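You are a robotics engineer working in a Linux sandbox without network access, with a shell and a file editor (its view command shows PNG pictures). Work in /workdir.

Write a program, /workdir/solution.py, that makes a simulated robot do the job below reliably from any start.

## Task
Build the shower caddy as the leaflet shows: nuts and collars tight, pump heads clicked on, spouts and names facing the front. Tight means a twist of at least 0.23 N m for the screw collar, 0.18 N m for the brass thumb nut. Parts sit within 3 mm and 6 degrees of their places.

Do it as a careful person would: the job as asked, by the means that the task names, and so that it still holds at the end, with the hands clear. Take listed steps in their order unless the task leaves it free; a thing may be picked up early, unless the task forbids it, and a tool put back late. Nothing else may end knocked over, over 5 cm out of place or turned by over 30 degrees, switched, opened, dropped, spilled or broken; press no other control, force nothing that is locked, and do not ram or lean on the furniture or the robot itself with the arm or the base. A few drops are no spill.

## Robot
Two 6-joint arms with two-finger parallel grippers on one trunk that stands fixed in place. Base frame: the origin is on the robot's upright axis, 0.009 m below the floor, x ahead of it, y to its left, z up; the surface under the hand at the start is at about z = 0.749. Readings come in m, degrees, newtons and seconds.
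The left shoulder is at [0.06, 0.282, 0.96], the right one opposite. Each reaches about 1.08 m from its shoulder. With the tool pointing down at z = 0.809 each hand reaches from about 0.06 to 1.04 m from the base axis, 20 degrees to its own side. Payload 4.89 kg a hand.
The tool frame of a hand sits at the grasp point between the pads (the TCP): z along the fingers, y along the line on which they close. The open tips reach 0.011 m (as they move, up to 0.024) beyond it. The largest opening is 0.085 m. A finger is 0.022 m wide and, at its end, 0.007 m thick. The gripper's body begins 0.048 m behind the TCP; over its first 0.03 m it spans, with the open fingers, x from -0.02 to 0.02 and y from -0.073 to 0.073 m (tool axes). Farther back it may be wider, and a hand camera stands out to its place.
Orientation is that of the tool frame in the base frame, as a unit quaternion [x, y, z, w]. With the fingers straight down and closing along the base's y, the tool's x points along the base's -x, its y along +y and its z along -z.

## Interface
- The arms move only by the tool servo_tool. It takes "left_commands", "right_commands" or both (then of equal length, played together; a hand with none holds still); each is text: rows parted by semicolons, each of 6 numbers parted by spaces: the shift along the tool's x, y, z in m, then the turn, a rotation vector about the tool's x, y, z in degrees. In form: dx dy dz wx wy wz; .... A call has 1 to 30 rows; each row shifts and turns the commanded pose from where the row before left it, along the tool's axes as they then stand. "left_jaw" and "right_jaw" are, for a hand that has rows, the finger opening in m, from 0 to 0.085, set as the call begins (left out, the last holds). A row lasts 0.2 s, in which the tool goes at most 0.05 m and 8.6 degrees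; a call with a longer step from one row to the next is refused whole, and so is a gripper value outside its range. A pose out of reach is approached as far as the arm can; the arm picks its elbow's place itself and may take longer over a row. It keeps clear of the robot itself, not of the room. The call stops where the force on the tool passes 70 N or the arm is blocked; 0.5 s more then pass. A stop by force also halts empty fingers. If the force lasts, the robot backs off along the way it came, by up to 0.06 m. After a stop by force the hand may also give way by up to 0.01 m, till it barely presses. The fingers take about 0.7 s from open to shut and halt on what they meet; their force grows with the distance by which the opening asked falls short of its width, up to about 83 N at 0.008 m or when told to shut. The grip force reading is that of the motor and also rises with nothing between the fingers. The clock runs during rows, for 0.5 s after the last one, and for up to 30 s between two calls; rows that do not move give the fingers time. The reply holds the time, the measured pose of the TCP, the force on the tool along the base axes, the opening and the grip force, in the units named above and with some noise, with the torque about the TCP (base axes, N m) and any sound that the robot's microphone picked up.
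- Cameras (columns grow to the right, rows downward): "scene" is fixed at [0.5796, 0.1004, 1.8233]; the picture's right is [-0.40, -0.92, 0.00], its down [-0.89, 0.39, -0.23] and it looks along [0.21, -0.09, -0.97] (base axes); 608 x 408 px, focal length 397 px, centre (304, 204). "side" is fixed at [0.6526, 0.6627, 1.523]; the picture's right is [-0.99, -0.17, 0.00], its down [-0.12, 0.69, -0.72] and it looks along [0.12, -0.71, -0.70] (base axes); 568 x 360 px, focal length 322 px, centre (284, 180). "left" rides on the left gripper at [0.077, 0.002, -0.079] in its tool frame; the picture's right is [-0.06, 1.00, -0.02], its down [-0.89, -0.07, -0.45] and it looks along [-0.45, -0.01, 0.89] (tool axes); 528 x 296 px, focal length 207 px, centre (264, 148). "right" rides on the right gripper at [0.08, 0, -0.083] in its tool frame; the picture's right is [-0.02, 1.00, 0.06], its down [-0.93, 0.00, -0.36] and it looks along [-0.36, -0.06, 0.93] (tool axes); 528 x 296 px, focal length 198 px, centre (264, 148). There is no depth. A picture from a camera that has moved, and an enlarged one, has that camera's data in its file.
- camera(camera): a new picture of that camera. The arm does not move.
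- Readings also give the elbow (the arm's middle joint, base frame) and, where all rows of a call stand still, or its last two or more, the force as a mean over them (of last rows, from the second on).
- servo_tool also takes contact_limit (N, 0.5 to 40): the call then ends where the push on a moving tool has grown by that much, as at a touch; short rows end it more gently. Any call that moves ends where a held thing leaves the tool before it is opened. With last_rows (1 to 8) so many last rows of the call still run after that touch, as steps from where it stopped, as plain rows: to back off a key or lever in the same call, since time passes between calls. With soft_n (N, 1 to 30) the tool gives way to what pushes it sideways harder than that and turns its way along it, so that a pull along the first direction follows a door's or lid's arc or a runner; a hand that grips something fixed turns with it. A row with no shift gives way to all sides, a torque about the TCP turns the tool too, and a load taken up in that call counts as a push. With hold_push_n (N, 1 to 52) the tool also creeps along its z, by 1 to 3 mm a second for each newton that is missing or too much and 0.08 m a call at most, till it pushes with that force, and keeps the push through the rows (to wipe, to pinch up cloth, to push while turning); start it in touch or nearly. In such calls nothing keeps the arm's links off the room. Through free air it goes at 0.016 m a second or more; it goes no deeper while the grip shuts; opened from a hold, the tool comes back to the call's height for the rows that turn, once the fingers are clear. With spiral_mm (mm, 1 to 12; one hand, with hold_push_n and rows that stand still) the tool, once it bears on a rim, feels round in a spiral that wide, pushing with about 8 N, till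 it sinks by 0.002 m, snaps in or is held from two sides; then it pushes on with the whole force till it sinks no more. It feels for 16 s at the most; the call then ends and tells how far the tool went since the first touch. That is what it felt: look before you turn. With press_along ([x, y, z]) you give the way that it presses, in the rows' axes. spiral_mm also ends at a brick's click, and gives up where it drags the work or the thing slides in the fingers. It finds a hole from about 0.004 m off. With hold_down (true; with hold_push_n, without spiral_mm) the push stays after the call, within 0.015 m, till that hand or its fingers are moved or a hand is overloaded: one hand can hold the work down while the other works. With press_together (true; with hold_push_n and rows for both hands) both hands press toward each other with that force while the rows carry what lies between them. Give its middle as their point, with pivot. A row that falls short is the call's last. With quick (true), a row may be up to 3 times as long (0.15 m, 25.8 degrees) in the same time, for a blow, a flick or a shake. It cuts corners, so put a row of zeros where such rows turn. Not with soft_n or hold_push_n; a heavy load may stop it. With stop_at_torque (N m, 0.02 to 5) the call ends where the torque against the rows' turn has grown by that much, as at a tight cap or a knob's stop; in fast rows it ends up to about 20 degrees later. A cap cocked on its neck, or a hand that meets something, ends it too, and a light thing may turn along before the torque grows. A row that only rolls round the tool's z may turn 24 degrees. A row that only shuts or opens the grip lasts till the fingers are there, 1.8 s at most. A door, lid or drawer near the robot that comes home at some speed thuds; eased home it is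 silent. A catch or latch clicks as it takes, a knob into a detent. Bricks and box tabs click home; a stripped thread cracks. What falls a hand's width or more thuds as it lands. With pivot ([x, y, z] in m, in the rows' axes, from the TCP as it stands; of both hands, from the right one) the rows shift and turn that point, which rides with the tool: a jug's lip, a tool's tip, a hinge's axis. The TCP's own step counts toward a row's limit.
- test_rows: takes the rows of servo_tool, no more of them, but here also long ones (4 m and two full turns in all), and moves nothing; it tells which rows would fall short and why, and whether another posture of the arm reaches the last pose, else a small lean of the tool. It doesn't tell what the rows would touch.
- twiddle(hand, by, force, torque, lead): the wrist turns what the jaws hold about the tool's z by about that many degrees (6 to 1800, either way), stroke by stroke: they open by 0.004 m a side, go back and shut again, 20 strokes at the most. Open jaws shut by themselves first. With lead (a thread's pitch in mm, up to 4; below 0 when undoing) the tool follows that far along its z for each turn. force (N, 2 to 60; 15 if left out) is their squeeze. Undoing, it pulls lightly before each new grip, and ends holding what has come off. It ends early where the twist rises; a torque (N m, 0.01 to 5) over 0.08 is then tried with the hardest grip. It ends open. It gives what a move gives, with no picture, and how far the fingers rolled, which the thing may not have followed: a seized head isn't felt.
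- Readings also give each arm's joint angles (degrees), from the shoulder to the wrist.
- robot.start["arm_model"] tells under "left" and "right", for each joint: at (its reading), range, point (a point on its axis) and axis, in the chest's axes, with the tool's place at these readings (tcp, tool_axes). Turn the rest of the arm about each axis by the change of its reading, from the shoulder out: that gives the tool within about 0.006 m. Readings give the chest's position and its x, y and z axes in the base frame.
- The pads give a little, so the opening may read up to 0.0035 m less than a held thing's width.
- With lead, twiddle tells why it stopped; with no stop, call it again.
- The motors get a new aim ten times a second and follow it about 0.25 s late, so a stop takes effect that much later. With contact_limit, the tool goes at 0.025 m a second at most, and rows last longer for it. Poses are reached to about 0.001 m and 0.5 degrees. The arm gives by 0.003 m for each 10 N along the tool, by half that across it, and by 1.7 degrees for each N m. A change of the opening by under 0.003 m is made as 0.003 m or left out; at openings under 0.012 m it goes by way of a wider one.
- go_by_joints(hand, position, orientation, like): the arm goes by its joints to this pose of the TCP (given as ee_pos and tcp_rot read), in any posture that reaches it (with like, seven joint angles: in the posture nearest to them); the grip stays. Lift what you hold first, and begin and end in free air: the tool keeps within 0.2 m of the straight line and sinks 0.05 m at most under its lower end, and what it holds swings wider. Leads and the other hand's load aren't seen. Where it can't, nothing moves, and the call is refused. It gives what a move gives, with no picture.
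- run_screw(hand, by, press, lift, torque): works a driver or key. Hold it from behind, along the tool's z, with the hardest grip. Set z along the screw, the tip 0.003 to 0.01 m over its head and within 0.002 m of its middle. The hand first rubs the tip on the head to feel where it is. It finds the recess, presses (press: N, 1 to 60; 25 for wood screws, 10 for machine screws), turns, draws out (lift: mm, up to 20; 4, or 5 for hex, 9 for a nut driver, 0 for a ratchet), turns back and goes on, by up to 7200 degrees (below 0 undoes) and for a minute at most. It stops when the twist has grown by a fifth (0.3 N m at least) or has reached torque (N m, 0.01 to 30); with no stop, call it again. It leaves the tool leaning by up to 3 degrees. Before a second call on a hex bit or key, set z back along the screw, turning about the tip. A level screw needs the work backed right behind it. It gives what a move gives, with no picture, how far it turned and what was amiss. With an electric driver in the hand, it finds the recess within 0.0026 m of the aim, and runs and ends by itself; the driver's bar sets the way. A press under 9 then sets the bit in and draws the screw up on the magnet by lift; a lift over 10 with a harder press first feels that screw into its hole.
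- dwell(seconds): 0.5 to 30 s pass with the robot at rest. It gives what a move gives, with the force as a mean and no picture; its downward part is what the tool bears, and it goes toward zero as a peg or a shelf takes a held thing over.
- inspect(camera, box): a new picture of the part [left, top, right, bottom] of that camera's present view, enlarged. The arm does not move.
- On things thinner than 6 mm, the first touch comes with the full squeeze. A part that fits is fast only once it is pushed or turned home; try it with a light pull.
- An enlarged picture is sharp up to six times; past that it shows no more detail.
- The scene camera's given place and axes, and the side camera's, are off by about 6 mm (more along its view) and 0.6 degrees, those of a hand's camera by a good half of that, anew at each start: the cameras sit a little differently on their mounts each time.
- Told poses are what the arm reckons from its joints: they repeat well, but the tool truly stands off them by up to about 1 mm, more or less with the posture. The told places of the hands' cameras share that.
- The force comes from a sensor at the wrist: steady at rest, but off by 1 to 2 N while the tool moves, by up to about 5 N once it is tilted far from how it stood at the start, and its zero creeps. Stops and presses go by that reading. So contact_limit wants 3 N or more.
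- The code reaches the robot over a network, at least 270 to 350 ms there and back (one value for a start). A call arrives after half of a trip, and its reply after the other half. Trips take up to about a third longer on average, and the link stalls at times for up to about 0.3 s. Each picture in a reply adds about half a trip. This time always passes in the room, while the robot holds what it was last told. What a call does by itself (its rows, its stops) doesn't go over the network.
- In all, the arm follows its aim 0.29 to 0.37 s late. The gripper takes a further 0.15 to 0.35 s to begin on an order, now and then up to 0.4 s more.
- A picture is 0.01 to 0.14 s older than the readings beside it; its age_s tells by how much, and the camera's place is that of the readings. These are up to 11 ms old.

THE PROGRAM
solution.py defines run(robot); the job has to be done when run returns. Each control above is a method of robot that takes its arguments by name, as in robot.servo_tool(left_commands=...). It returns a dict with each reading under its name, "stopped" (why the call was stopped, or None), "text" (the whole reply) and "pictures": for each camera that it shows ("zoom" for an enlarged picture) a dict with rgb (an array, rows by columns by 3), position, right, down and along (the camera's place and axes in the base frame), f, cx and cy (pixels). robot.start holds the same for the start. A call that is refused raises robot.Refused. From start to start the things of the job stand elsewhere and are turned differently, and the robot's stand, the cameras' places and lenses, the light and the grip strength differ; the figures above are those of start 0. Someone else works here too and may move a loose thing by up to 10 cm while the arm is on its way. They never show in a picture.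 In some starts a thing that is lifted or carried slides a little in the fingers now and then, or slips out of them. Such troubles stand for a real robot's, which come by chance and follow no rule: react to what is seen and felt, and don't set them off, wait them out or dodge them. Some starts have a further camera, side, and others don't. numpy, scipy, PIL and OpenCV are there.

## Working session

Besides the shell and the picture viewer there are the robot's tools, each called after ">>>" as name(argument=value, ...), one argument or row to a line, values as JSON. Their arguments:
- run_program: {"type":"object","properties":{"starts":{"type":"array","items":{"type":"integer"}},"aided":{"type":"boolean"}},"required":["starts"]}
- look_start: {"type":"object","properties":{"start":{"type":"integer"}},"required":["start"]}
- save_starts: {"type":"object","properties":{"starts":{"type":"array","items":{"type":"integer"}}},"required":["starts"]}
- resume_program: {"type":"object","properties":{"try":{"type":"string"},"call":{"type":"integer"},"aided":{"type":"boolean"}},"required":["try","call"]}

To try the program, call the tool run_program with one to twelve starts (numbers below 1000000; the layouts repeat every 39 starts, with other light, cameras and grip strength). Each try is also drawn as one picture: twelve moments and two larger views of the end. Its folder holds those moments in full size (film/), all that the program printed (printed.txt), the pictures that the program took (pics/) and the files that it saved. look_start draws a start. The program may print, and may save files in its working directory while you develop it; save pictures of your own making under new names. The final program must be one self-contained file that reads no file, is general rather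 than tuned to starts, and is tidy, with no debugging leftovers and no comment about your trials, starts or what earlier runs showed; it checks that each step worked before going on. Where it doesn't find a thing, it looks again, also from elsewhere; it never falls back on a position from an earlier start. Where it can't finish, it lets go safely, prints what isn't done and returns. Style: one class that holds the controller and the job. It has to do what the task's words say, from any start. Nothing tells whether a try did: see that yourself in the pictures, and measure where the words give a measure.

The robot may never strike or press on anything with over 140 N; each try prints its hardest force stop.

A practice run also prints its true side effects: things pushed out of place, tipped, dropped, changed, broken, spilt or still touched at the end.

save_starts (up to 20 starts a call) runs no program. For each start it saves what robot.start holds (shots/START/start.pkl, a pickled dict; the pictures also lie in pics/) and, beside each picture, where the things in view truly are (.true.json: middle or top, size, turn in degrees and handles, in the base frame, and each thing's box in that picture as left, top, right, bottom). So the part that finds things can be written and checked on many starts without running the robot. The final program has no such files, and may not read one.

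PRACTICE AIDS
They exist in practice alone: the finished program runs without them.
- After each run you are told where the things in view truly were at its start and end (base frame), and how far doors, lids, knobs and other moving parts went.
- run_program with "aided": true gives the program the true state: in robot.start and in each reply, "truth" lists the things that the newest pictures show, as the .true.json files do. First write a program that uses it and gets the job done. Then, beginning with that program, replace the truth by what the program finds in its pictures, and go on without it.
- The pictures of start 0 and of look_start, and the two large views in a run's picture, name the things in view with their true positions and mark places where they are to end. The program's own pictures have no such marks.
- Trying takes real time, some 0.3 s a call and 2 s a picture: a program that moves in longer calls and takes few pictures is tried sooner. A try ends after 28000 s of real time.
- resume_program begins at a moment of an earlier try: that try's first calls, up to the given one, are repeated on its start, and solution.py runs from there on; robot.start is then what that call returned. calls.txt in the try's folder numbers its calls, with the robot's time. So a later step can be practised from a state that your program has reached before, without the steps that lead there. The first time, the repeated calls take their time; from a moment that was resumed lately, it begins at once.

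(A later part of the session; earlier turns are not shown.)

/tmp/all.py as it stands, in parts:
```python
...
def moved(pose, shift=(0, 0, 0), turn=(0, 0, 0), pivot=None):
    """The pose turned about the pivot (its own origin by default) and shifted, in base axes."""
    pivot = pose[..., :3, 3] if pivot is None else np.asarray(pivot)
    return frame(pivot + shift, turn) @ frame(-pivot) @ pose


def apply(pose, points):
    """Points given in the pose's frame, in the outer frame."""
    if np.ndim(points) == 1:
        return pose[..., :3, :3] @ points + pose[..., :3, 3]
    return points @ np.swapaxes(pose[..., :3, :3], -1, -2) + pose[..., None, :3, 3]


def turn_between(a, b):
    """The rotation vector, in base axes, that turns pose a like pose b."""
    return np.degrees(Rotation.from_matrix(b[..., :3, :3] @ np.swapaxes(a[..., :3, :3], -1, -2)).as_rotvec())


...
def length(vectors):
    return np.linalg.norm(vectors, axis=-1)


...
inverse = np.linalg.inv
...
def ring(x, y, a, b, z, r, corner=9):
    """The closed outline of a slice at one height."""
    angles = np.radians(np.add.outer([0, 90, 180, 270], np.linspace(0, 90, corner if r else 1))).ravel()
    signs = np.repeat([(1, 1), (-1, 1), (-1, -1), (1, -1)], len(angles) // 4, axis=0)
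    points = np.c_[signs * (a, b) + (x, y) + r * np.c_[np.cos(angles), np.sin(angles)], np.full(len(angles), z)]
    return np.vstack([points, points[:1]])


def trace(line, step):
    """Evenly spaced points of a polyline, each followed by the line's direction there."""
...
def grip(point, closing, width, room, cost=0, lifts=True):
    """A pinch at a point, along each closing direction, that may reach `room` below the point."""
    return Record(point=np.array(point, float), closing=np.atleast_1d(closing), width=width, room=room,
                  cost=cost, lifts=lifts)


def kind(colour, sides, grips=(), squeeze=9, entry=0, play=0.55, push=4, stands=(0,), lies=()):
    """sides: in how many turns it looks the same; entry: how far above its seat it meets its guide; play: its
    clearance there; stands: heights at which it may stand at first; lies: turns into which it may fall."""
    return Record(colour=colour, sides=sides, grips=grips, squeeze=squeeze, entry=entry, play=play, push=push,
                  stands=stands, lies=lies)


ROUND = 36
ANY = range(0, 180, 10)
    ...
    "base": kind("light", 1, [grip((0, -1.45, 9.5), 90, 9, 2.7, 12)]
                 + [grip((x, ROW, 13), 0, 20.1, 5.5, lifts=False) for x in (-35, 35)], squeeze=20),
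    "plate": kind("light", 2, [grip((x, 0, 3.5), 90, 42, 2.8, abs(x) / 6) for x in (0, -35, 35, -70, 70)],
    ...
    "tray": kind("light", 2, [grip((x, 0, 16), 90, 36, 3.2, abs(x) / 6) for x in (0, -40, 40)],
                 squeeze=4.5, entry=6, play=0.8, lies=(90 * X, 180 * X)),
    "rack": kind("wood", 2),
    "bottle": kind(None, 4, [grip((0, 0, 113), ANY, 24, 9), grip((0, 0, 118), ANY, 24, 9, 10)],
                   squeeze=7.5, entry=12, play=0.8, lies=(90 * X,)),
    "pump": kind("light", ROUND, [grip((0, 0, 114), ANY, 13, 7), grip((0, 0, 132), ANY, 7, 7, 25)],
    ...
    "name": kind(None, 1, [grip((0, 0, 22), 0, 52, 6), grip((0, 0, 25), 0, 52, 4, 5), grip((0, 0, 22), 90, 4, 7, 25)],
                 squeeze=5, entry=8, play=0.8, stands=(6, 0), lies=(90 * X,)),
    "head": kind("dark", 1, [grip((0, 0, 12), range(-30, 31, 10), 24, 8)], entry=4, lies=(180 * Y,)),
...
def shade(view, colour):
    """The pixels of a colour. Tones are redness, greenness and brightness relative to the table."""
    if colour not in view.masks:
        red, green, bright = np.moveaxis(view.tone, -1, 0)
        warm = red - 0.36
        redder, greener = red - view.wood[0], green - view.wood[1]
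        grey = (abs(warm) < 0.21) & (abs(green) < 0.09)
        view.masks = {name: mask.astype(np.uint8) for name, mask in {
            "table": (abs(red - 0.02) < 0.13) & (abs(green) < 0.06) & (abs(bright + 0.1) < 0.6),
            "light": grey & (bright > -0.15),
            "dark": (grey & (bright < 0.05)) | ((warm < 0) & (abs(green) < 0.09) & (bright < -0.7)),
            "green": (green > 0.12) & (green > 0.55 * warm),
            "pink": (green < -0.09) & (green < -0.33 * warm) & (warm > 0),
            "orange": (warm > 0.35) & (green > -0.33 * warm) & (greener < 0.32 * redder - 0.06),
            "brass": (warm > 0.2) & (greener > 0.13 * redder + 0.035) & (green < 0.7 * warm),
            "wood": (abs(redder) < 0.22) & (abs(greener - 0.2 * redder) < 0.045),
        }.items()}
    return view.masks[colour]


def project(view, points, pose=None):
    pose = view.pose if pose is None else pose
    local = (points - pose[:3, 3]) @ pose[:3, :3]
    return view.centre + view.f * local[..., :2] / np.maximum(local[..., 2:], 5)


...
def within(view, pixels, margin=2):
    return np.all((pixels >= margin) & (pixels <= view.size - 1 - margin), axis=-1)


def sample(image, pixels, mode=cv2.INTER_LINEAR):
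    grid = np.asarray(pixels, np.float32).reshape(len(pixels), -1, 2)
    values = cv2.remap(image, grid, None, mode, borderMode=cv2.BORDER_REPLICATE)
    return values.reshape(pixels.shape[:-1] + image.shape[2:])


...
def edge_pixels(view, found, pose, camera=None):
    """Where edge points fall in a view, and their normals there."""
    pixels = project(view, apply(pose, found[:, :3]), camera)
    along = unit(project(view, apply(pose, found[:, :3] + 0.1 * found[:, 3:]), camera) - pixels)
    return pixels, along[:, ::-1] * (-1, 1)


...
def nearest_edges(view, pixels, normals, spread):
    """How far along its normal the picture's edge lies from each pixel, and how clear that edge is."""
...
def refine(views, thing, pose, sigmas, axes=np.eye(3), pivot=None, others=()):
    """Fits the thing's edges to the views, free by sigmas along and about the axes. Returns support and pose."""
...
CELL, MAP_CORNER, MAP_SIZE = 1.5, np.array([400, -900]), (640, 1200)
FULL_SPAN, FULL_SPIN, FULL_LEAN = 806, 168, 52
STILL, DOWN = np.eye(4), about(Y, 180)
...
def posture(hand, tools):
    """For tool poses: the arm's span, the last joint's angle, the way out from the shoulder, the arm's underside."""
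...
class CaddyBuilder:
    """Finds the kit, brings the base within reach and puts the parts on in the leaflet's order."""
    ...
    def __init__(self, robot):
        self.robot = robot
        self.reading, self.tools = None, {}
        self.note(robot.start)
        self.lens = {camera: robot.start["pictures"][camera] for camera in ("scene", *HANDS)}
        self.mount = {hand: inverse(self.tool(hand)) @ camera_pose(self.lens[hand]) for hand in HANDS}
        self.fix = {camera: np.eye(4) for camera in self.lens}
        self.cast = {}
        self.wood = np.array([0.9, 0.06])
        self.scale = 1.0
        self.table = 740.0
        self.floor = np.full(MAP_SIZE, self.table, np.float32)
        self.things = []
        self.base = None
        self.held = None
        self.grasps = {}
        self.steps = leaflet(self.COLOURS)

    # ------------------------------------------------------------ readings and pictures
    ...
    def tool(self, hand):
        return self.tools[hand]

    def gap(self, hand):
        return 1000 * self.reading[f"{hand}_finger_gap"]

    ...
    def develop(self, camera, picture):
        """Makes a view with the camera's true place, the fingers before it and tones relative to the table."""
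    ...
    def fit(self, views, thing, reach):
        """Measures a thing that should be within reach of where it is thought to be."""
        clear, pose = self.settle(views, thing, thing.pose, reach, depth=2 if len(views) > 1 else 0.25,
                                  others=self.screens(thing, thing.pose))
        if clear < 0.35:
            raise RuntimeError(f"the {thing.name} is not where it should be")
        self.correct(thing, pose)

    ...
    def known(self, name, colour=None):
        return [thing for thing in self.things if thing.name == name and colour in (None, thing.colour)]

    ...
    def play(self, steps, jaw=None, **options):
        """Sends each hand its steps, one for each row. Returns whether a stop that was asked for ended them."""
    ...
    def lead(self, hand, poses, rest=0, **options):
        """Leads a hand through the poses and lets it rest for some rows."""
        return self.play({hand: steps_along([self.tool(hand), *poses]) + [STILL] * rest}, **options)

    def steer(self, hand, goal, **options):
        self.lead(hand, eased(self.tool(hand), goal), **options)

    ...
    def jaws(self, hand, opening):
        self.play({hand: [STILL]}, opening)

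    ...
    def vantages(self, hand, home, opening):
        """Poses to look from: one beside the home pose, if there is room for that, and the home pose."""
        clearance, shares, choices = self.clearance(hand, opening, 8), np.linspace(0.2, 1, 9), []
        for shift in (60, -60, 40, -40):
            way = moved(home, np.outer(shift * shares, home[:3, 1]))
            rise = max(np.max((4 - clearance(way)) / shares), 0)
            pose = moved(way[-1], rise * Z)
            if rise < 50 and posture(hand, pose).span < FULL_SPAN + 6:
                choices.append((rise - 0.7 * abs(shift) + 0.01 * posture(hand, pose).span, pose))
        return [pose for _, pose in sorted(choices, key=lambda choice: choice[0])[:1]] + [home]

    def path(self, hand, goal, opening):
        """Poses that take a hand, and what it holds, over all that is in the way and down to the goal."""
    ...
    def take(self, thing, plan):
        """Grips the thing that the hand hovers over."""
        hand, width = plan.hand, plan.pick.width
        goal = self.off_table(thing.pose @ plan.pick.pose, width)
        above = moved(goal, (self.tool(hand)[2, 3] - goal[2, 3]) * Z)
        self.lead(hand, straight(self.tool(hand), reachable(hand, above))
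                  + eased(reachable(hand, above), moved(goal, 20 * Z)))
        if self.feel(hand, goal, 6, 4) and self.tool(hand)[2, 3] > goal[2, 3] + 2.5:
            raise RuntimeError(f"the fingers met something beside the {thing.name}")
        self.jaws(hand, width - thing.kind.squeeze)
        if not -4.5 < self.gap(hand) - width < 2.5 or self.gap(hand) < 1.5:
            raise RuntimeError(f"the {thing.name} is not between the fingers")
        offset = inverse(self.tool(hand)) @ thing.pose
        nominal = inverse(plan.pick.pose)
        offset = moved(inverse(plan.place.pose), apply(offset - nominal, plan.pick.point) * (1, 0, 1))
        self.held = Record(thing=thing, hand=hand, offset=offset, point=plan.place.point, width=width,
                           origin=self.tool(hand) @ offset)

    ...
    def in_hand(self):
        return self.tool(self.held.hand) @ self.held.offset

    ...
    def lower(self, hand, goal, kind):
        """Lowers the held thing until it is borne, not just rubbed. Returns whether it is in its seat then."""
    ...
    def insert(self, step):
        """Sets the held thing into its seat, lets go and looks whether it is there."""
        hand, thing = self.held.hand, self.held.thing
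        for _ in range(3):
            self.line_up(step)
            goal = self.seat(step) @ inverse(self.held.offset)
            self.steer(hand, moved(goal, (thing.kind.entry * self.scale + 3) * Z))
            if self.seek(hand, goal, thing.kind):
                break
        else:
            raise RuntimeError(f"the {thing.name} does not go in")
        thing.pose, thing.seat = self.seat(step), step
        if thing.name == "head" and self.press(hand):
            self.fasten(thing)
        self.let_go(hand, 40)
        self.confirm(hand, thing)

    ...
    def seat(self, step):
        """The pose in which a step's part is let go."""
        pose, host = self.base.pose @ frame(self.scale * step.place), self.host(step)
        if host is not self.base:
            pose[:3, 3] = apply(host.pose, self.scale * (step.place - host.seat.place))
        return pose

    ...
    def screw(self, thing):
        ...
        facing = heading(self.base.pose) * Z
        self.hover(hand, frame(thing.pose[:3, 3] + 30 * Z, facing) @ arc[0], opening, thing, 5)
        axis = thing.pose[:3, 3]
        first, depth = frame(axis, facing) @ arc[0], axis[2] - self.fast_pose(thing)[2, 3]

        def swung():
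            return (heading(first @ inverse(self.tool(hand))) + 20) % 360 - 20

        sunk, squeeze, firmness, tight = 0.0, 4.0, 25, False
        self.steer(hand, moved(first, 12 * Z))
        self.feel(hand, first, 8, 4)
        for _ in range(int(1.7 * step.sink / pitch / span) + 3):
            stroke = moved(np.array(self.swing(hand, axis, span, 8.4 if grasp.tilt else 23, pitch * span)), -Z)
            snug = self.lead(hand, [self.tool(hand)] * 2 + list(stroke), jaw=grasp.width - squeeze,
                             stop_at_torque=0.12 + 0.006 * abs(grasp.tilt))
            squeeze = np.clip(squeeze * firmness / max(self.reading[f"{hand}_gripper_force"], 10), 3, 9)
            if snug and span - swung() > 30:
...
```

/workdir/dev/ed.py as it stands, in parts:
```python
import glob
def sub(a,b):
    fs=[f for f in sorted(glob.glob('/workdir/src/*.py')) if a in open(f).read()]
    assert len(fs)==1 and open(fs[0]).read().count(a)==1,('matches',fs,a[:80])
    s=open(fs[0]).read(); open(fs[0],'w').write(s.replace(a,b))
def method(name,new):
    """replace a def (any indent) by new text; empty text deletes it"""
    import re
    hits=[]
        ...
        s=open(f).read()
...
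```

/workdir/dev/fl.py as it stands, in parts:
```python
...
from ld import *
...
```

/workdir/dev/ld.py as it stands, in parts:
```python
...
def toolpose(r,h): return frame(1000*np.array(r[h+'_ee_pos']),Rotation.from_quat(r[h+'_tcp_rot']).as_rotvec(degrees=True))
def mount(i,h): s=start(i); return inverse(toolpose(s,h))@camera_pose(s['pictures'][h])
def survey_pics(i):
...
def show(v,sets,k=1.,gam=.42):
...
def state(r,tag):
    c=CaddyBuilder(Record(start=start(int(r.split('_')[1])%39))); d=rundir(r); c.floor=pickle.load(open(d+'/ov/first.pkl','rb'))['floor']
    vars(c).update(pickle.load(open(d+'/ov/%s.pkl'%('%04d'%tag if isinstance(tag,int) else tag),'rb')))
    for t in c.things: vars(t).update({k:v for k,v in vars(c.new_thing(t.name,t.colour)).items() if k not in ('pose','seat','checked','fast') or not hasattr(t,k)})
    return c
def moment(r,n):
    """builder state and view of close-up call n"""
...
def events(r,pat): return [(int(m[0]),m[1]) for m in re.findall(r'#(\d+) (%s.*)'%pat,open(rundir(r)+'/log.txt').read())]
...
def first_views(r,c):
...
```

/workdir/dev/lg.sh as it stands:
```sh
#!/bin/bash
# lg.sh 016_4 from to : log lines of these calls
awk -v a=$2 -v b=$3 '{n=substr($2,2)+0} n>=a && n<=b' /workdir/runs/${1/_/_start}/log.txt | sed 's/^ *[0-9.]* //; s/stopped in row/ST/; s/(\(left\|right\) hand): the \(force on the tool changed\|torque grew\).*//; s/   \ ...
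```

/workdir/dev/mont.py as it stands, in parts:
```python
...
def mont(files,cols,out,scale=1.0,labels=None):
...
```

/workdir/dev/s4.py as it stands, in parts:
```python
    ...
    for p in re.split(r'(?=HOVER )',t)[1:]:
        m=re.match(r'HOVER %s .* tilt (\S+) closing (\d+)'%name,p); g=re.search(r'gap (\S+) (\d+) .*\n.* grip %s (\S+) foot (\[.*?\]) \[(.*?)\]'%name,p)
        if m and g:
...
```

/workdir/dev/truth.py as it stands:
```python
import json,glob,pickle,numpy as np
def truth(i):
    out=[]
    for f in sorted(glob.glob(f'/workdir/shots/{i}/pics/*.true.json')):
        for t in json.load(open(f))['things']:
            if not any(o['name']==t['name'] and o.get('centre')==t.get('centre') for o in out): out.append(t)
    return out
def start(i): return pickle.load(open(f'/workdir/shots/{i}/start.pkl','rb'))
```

```bash
cd /workdir/dev && cat > s5.py <<'E'
from ld import *
import collections
D=collections.defaultdict(list)
for d in sorted(glob.glob('../runs/01[5-9]*')):
  r=d.split('/')[-1].replace('start','')
  if not os.path.exists(d+'/ov/first.pkl'): continue
  hv=events(r,'HOVER bottle'); gs=events(r,'grip bottle')
  for n,l in hv:
    g=[k for k,_ in gs if k>n][:1]
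    if not g: continue
    try: c,v=moment(r,g[0])
    except Exception as e: continue
    h=c.held; t=h.thing; tool=c.tool(h.hand); best=[]
    for give in (1,.97,.94,.91,.88):
        sq=tool@np.diag([1,give,1,1])@inverse(tool); p0=p=sq@c.in_hand(); cl=tool[:3,1]; ax=np.array([np.cross(cl,p[:3,2]),cl,p[:3,2]]).T
        for _ in range(3): s,p=refine([v],t,p,(.7,.4,.3,.5,1,4),ax,apply(p,h.point))
        best.append((s,give,turn_between(inverse(sq)@p0,inverse(sq)@p)[2],ax.T@(p-p0)[:3,3]))
    s,give,yaw,ft=max(best,key=lambda b:b[0])
    D[int(re.search(r'closing (\d+)',l)[1])%90].append('%s s%.2f give %.2f/%.2f yaw %.1f foot %s'%(r,s,give,c.gap(h.hand)/h.width,yaw,np.round(ft,1)))
for k in sorted(D):
    for l in D[k]: print(k,l)
E
python3 s5.py
```

```text
0 016_7 s0.62 give 0.94/0.92 yaw 0.4 foot [-1.7  0.  -0.2]
0 019_12 s0.73 give 0.88/0.86 yaw 0.4 foot [-0.4 -0.   0.3]
0 019_13 s0.75 give 0.94/0.94 yaw -0.5 foot [0.3 0.6 0.3]
20 019_12 s0.76 give 0.88/0.90 yaw -1.4 foot [-0.4  0.7  0.1]
30 019_12 s0.72 give 0.91/0.86 yaw 1.4 foot [0.3 0.7 0.1]
50 016_1 s0.66 give 0.88/0.90 yaw 2.5 foot [-1.8 -0.9  0.4]
50 016_1 s0.60 give 0.91/0.90 yaw 1.1 foot [-0.5 -0.8  0.2]
50 016_4 s0.72 give 0.97/0.97 yaw 3.0 foot [-0.4  0.   0.5]
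50 016_7 s0.67 give 0.94/0.94 yaw 1.6 foot [-0.8  0.4  0.5]
50 018_1 s0.68 give 0.91/0.91 yaw 0.1 foot [-0.5 -0.4  0.5]
50 018_7 s0.73 give 0.94/0.94 yaw 3.3 foot [-2.3 -0.4  0.7]
50 019_11 s0.66 give 0.97/0.99 yaw 0.4 foot [-1.  -0.4  0.6]
50 019_11 s0.73 give 0.97/0.99 yaw 0.6 foot [-2.  -0.8  0.5]
50 019_13 s0.70 give 0.97/0.96 yaw -0.1 foot [-0.8  0.8  0.6]
60 016_1 s0.61 give 0.91/0.89 yaw 0.2 foot [-1.1  0.6 -0.1]
60 016_2 s0.64 give 0.88/0.89 yaw 5.4 foot [-1.6 -0.5  0.2]
60 016_2 s0.65 give 0.91/0.89 yaw 1.3 foot [-0.5  0.3  0.1]
60 019_11 s0.71 give 1.00/0.97 yaw 0.2 foot [-0.6  0.4  0.2]
60 019_13 s0.67 give 0.97/0.94 yaw 0.2 foot [-0.3 -0.1  0.5]
70 016_2 s0.70 give 0.91/0.90 yaw 1.4 foot [-0.5  0.5  0.4]
70 016_4 s0.70 give 0.97/0.97 yaw 1.9 foot [-0.   0.5  0.3]
70 016_7 s0.70 give 0.94/0.94 yaw 1.9 foot [-0.7 -0.4  0.3]
70 018_4 s0.74 give 0.97/0.98 yaw 1.6 foot [-0.2  0.9  0.4]
70 018_5 s0.79 give 1.00/0.98 yaw -0.0 foot [-0.3  0.1  0.3]
70 019_14 s0.70 give 0.97/0.95 yaw 6.9 foot [-0.3 -0.5  0.6]
80 016_4 s0.74 give 0.97/0.97 yaw 0.5 foot [-0.1  0.2  0.3]
80 019_14 s0.75 give 0.94/0.97 yaw -3.3 foot [-0.2  0.2  0.7]
80 019_14 s0.73 give 0.97/0.97 yaw -0.5 foot [-0.3  0.2  0.1]
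```

```bash
cd /workdir; dev/lg.sh 019_14 600 721 | grep "fit\|grip\|SEEK\|HOVER" | tail -8| cut -c1-130; grep -h "SEEK" runs/019_start14/log.txt | cut -c8-50 | paste - - -; cd dev; cat > u5.py <<'E'
from ld import *
c=state('019_11','first'); vs=first_views('019_11',c); ims=[]; print(c.wood)
for P in ((754,-234,758),):
  for v in vs:
    u=project(v,np.array(P,float))
    if within(v,u,10):
        im=show(v,[]); m=np.dstack([shade(v,k)*255 for k in ('pink','green','orange')])
        ims.append(np.vstack([cv2.getRectSubPix(i,(310,200),tuple(u)) for i in (im,m)]))
        print([sample(v.tone,project(v,np.array([p],float)))[0] for p in ((754,-234,765),(761,-312,765),(847,420,803),(810,346,803))])
mont(ims,5,'../view/a.png',1)
E
python3 u5.py | sed 's/array//g; s/, dtype=float32//g'
```

```text
#677 HOVER name pink [775.2 -227.8 737.5] h79.3 t0.0 right tilt -5 closing 0 0 at [0. 0. 22.3] cost 3
#681 fit name pink 0.87 [775.8 -227.7 736.5] h79.2 t0.0 moved [0.6 0.2 -1. ] [-0. 0. -0.1] [681, 679]
#681 HOVER name pink [775.8 -227.7 736.5] h-100.8 t0.0 right tilt -20 closing 180 180 at [0. 0. 22.3] cost 14
#685 fit name pink 0.81 [775.4 -227.7 737.5] h-100.9 t0.1 moved [-0.5 -0. 0.9] [-0. 0. -0.1] [685, 683]
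#692 grip name 0.77 foot [0.6 -0.2 -0.1] [0.1 1.4 0.2]
#692 fit base light 0.80 [904.7 24.9 732.1] h-105.5 t0.1 moved [0.7 0.1 -0.4] [0.1 -0. -0.1] [692, 690]
#715 SEEK True [-1.2 0.3 0.4] [-0.2 -0.1 -0.3]
#720 fit name pink 0.70 [830.4 -27.6 737.1] h-104.4 t2.0 moved [0.7 0.1 -0.9] [0.2 -1.9 1. ] [718, 720]
#45 SEEK True [ 0.1 -0.1  0.7] [0.  0.1 0.1	#72 SEEK True [0.2 0.7 0.8] [0.  0.2 0.4]	#113 SEEK False [-2.4  0.7 12.9] [ 0.1 -0. 
#142 SEEK False [-1.9  0.5 13.4] [ 0.2 -0.1	#170 SEEK True [-1.1 -0.5  0.4] [ 0.1 -0.2 	#186 SEEK True [ 0.3 -0.5  1. ] [-0.1 -0.1 
#212 SEEK True [ 0.8  1.2 -0.3] [ 0.1 -0.1 	#231 SEEK True [ 0.1 -0.  -0.6] [ 0.3 -0.1 	#307 SEEK True [-0.7  1.1  0. ] [0.1 0.1 0.
#362 SEEK True [ 0.8  0.1 -0.6] [0.  0.1 0.	#381 SEEK True [-0.5 -0.6 -0.1] [-0.2  0.1 	#399 SEEK True [ 0.6  0.7 -1. ] [ 0.1 -0.1 
#418 SEEK True [ 0.2  0.7 -0.2] [-0.1  0.3 	#465 SEEK True [ 0.3 -0.3  0.3] [0.2 0.  0.	#513 SEEK True [ 0.7  0.3 -0.8] [0.2 0.2 0.
#557 SEEK True [0.1 0.1 1.7] [ 0.1 -0.1 -0.	#581 SEEK True [ 0.4 -0.6  1.1] [-0.1  0.3 	#607 SEEK True [-0.1  0.3  0.1] [0.1 0.  0.
#650 SEEK True [ 0.7  0.2 -0.1] [-0.2 -0.1 	#672 SEEK True [ 0.5  0.2 -0.5] [-0.1 -0.2 	#715 SEEK True [-1.2  0.3  0.4] [-0.2 -0.1 
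[0.97 0.1 ]
[([ 0.69, -0.12,  0.64]), ([1.56, 0.21, 0.24]), ([ 0.63, -0.12,  0.74]), ([1.67, 0.26, 0.25])]
[([ 0.78, -0.11,  0.4 ]), ([1.58, 0.22, 0.16]), ([ 0.82, -0.16,  0.16]), ([0.47, 0.  , 0.15])]
[([ 0.82, -0.12,  0.24]), ([ 1.84,  0.31, -0.11]), ([ 0.72, -0.12, -0.29]), ([ 1.01,  0.07, -0.09])]
[([ 0.41,  0.06, -0.23]), ([1.49, 0.19, 0.31]), ([ 0.36,  0.03, -0.67]), ([ 0.36,  0.02, -0.66])]
[([ 0.37,  0.1 , -0.94]), ([ 1.58,  0.2 , -0.06]), ([-0.02,  0.01,  0.06]), ([ 0.56, -0.13, -0.56])]
```

View /workdir/view/a.png

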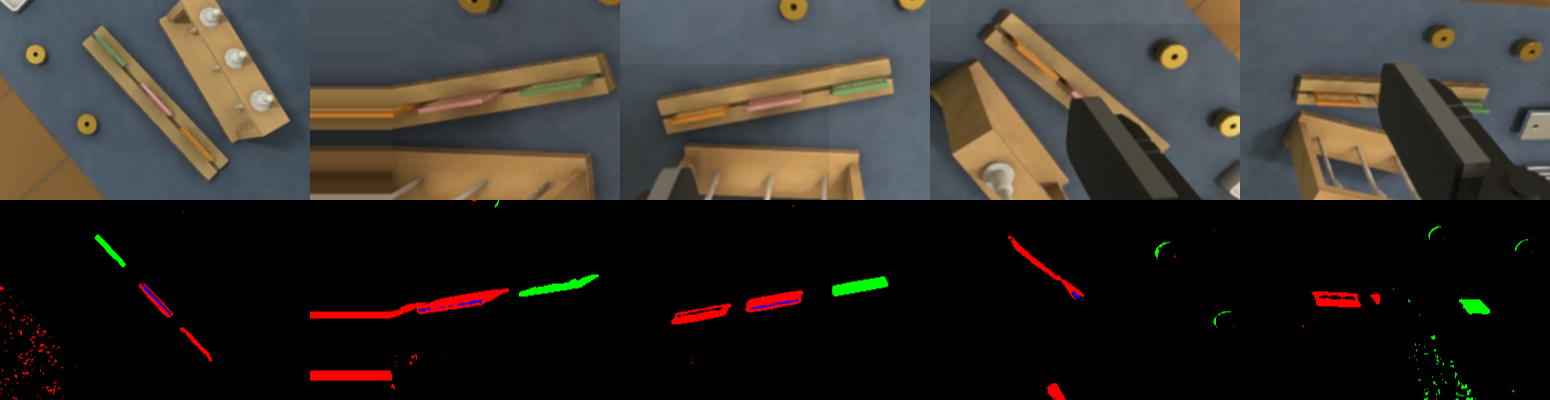

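```bash
cd /workdir/dev; python3 -c "
from truth import *
t=truth(3); print(type(t), t[1] if isinstance(t,list) else list(t.items())[1])"; cat > s6.py <<'E'
from ld import *
im=np.full((700,1100,3),255,'u1'); P=lambda t:(int(100+400*t[0]),int(450-500*t[1]))
for x in np.arange(0,2.5,.25): cv2.line(im,P((x,-1)),P((x,1)),(220,)*3); cv2.putText(im,str(x),P((x,-.47)),0,.45,(0,0,0))
for y in np.arange(-.4,.9,.1): cv2.line(im,P((-1,y)),P((3,y)),(220,)*3); cv2.putText(im,'%.1f'%y,P((-.24,y)),0,.45,(0,0,0))
for i in range(40):
    s=start(i); c=CaddyBuilder(Record(start=s)); v=c.develop('scene',s['pictures']['scene']); cv2.putText(im,str(i),P(c.wood),0,.35,(0,0,0))
    for t in truth(i):
        if 'bottle' in t['name']:
            k=[k for k in t if k in('middle','top')][0]; p=1000*np.array(t[k])+np.mgrid[-12:13:4,-12:13:4,-20:21:10].reshape(3,-1).T
            cv2.putText(im,str(i),P(np.median(sample(v.tone,project(v,p)),0)),0,.35,{'g':(0,160,0),'o':(0,120,255),'p':(255,0,255)}[t['name'][0]])
for d in sorted(glob.glob('../runs/01[89]*')):
    r=d.split('/')[-1].replace('start',''); c=state(r,'first'); vs=first_views(r,c)[:3]
    for t in c.known('nut')+c.known('name')+c.known('collar')[:1]+c.known('tray'):
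      for v in vs:
        p=apply(t.pose,np.mgrid[-20:20:2,:1,23:28:2].reshape(3,-1).T if t.name=='name' else ring(0,0,0,0,15,9)); u=project(v,p)
        if within(v,u).all(): cv2.circle(im,P(np.median(sample(v.tone,u),0)),3,{'g':(0,160,0),'o':(0,120,255),'p':(255,0,255),'b':(200,150,0),'d':(0,0,0),'l':(170,170,170)}[t.colour[0]],-1)
cv2.imwrite('../view/a.png',im)
E
python3 s6.py
```

```text
<class 'list'> {'name': 'green caddy bottle', 'centre': [1.027, 0.258, 0.795], 'size': [0.045, 0.045, 0.114], 'yaw': -77.0, 'tilt': 0, 'foot_top_z': [0.738, 0.852], 'box': [266, 237, 285, 269]}Traceback (most recent call last):
  File "/workdir/dev/s6.py", line 9, in <module>
    k=[k for k in t if k in('middle','top')][0]; p=1000*np.array(t[k])+np.mgrid[-12:13:4,-12:13:4,-20:21:10].reshape(3,-1).T
      ~~~~~~~~~~~~~~~~~~~~~~~~~~~~~~~~~~~~~~^^^
IndexError: list index out of range
```

View /workdir/view/a.png

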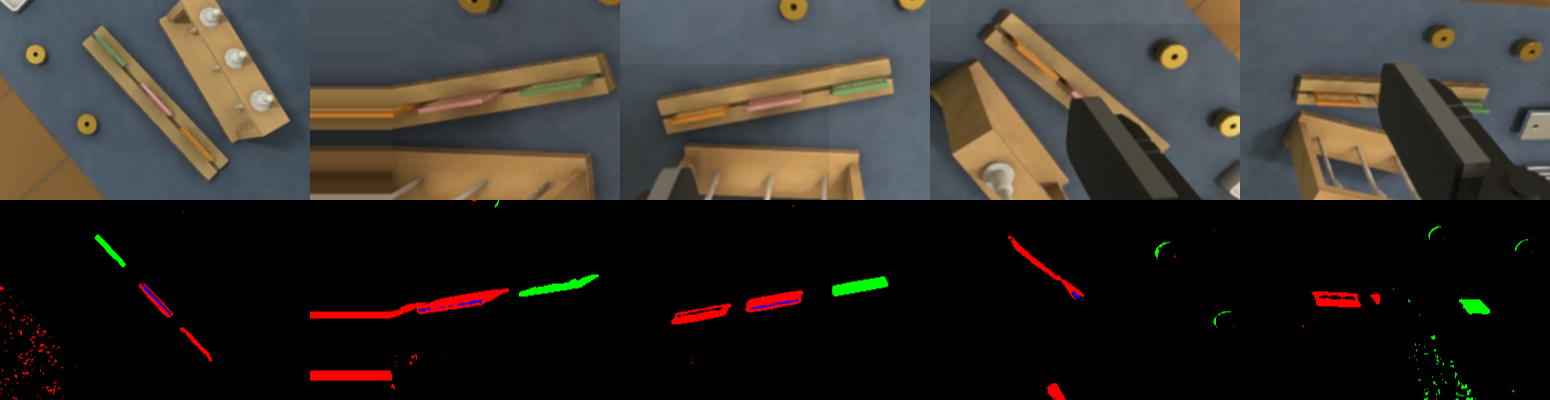

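```bash
cd /workdir/dev; sed -i "s/('middle','top')/('centre',)/" s6.py; python3 s6.py
```

```text
(no output)
```

View /workdir/view/a.png

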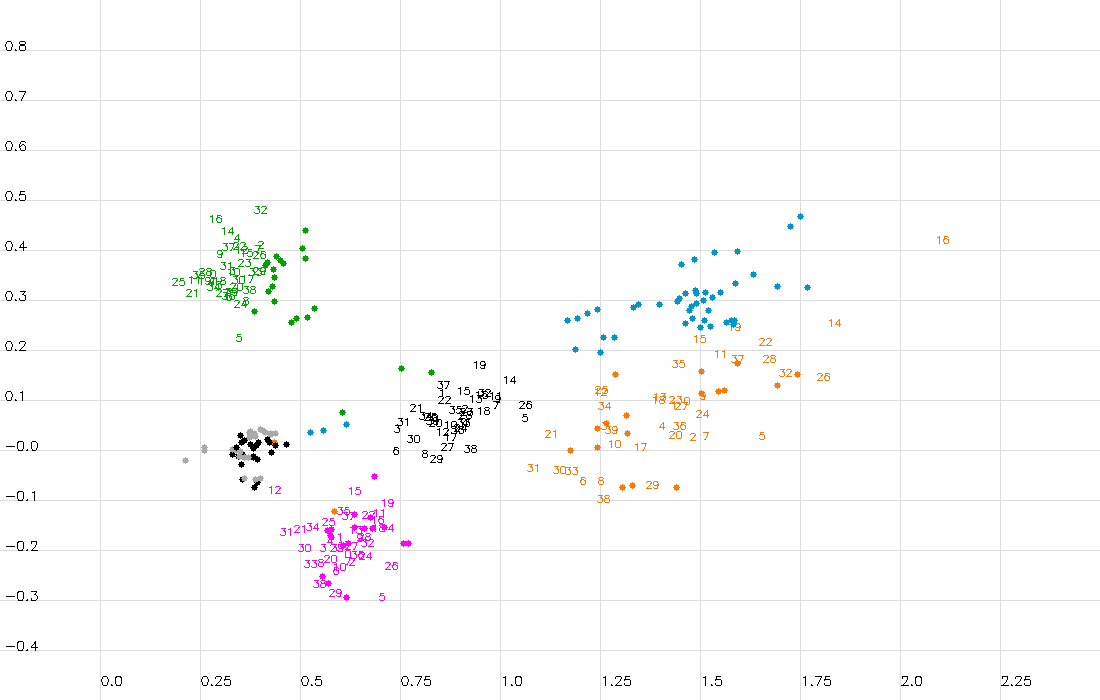

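```bash
cd /workdir/dev
cat > p5.py <<'E'
from ed import *
sub('''"pink": (green < -0.09) & (green < -0.33 * warm) & (warm > 0),''','''"pink": (green < -0.06) & (greener < -0.13) & (redder < 0.05) & (warm > 0.03),''')
sub('''"orange": (warm > 0.35) & (green > -0.33 * warm) & (greener''','''"orange": (redder > 0.12) & (greener''')
sub('''grips=(), squeeze=9, entry''','''grips=(), force=60, entry''')
sub('''grips=grips, squeeze=squeeze,''','''grips=grips, force=force,''')
sub('''in (-35, 35)], squeeze=20)''','''in (-35, 35)], force=200)''')
sub('squeeze=4.5, entry=6','force=28, entry=6')
sub('''[grip((0, 0, 113), ANY, 24, 9), grip((0, 0, 118), ANY, 24, 9, 10)],
                   squeeze=7.5,''','''[grip((0, 0, z), flats, 24, 9, 2 * (z - 113) + cost) for z in (113, 118)
                             for flats, cost in (((0, 90), 0), ((30, 60, 120, 150), 6))],
                   force=45,''')
sub('squeeze=5, entry=8','force=35, entry=8')
sub('''        self.jaws(hand, width - thing.kind.squeeze)
''','''        asked = width - np.clip(thing.kind.force / self.strength + 0.5, 4, 12)
        self.jaws(hand, asked)
''')
sub('''        offset = inverse(self.tool(hand)) @ thing.pose
''','''        self.strength = self.reading[f"{hand}_gripper_force"] / np.clip(self.gap(hand) - asked, 3, 8)
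        offset = inverse(self.tool(hand)) @ thing.pose
''')
sub('''        self.held = None
        self.grasps = {}
''','''        self.held = None
        self.strength = 7.0
        self.grasps = {}
''')
sub('sunk, squeeze, firmness, tight = 0.0, 4.0, 25, False','sunk, squeeze, firmness, tight = 0.0, np.clip(25 / self.strength, 3.5, 8), 26, False')
sub('FULL_SPAN, FULL_SPIN, FULL_LEAN = 806, 168, 52','FULL_SPAN, FULL_SPIN, FULL_LEAN = 806, 170, 52')
sub('''            if rise < 50 and posture(hand, pose).span < FULL_SPAN + 6:
                choices.append((rise - 0.7 * abs(shift) + 0.01 * posture(hand, pose).span, pose))''','''            arm = posture(hand, pose)
            if rise < 50 and arm.span < FULL_SPAN + 6 and abs(arm.spin) < FULL_SPIN + 2:
                choices.append((rise - 0.7 * abs(shift) + 0.01 * arm.span, pose))''')
method('seek','''
    def seek(self, seat):
        """Lowers the held thing into a seat. Where it catches, it is lifted and tried at the likeliest spot left.

        A spot is two shifts and the shift of the thing's ends by a turn, each in units of its play.
        """
        hand, thing, kind = self.held.hand, self.held.thing, self.held.thing.kind
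        goal, turns = seat @ inverse(self.held.offset), 2.4 * (kind.sides < ROUND and thing.name != "head")
        units = kind.play * np.array([1, 1, np.degrees(1 / thing.corners[:, 0].max())])
        spots = np.moveaxis(np.mgrid[-4:4.1:0.4, -4:4.1:0.4, -turns:turns + 0.1:0.4], 0, -1)
        chance = np.exp(-0.5 * length(spots / (1.5, 1.5, 1.0)) ** 2)
        self.steer(hand, moved(goal, (kind.entry * self.scale + 3) * Z))
        aim = goal
        for _ in range(10):
            if self.lower(hand, aim, kind):
                return True
            dx, dy, dz = (self.in_hand() - seat)[:3, 3]
            tried = (dx, dy, turn_between(goal, self.tool(hand))[2] * (turns > 0)) / units
            chance *= 1 - 0.9 * np.exp(-length(spots - tried) ** 4)
            dx, dy, turn = units * spots.reshape(-1, 3)[ndimage.gaussian_filter(chance, 1.3).argmax()]
            aim = moved(goal, (dx, dy, 0), turn * Z, seat[:3, 3])
            self.lead(hand, [moved(self.tool(hand), 2 * Z), moved(aim, (dz + 2) * Z)])
        return False
''')
sub('''            goal = self.seat(step) @ inverse(self.held.offset)
            self.steer(hand, moved(goal, (thing.kind.entry * self.scale + 3) * Z))
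            if self.seek(hand, goal, thing.kind):
''','''            if self.seek(self.seat(step)):
''')
E
python3 p5.py; cat > u1.py <<'E'
from ld import *
for r,n in (('019_12',504),('018_1',261),('018_5',288),('019_14',681),('018_4',340)):
    c,v=moment(r,n); _,v2=moment(r,n-2); t=min(c.known('name'),key=lambda t:length((t.pose-v.tool)[:3,3])); c.fit([v,v2],t,10); s=c.scale
    res=[]
    for w in np.arange(2.2,3.8,.1):
      for z in np.arange(7,10.1,.25):
        E=np.vstack([trace(np.array([(a*29,b*w,z),(a*50,b*w,z)])*s,1) for a in (1,-1) for b in (1,-1)]); E=E[within(v,project(v,apply(t.pose,E[:,:3])))]
        if len(E)<5: continue
        m,cl=nearest_edges(v,*edge_pixels(v,E,t.pose),3); res.append((np.percentile(np.where(cl>0,abs(m),9),60),w,z))
    print(r,np.array(sorted(res)[:2]).ravel())
E
python3 u1.py
```

```text
019_12 [1.17 2.8  7.5  1.29 2.7  7.5 ]
018_1 [ 3.42  2.8  10.    3.62  2.7  10.  ]
018_5 [0.68 2.7  8.25 0.76 2.6  8.25]
019_14 [2.52 2.8  7.75 2.56 2.9  8.  ]
018_4 [1.38 2.9  9.   1.41 2.8  9.  ]
```

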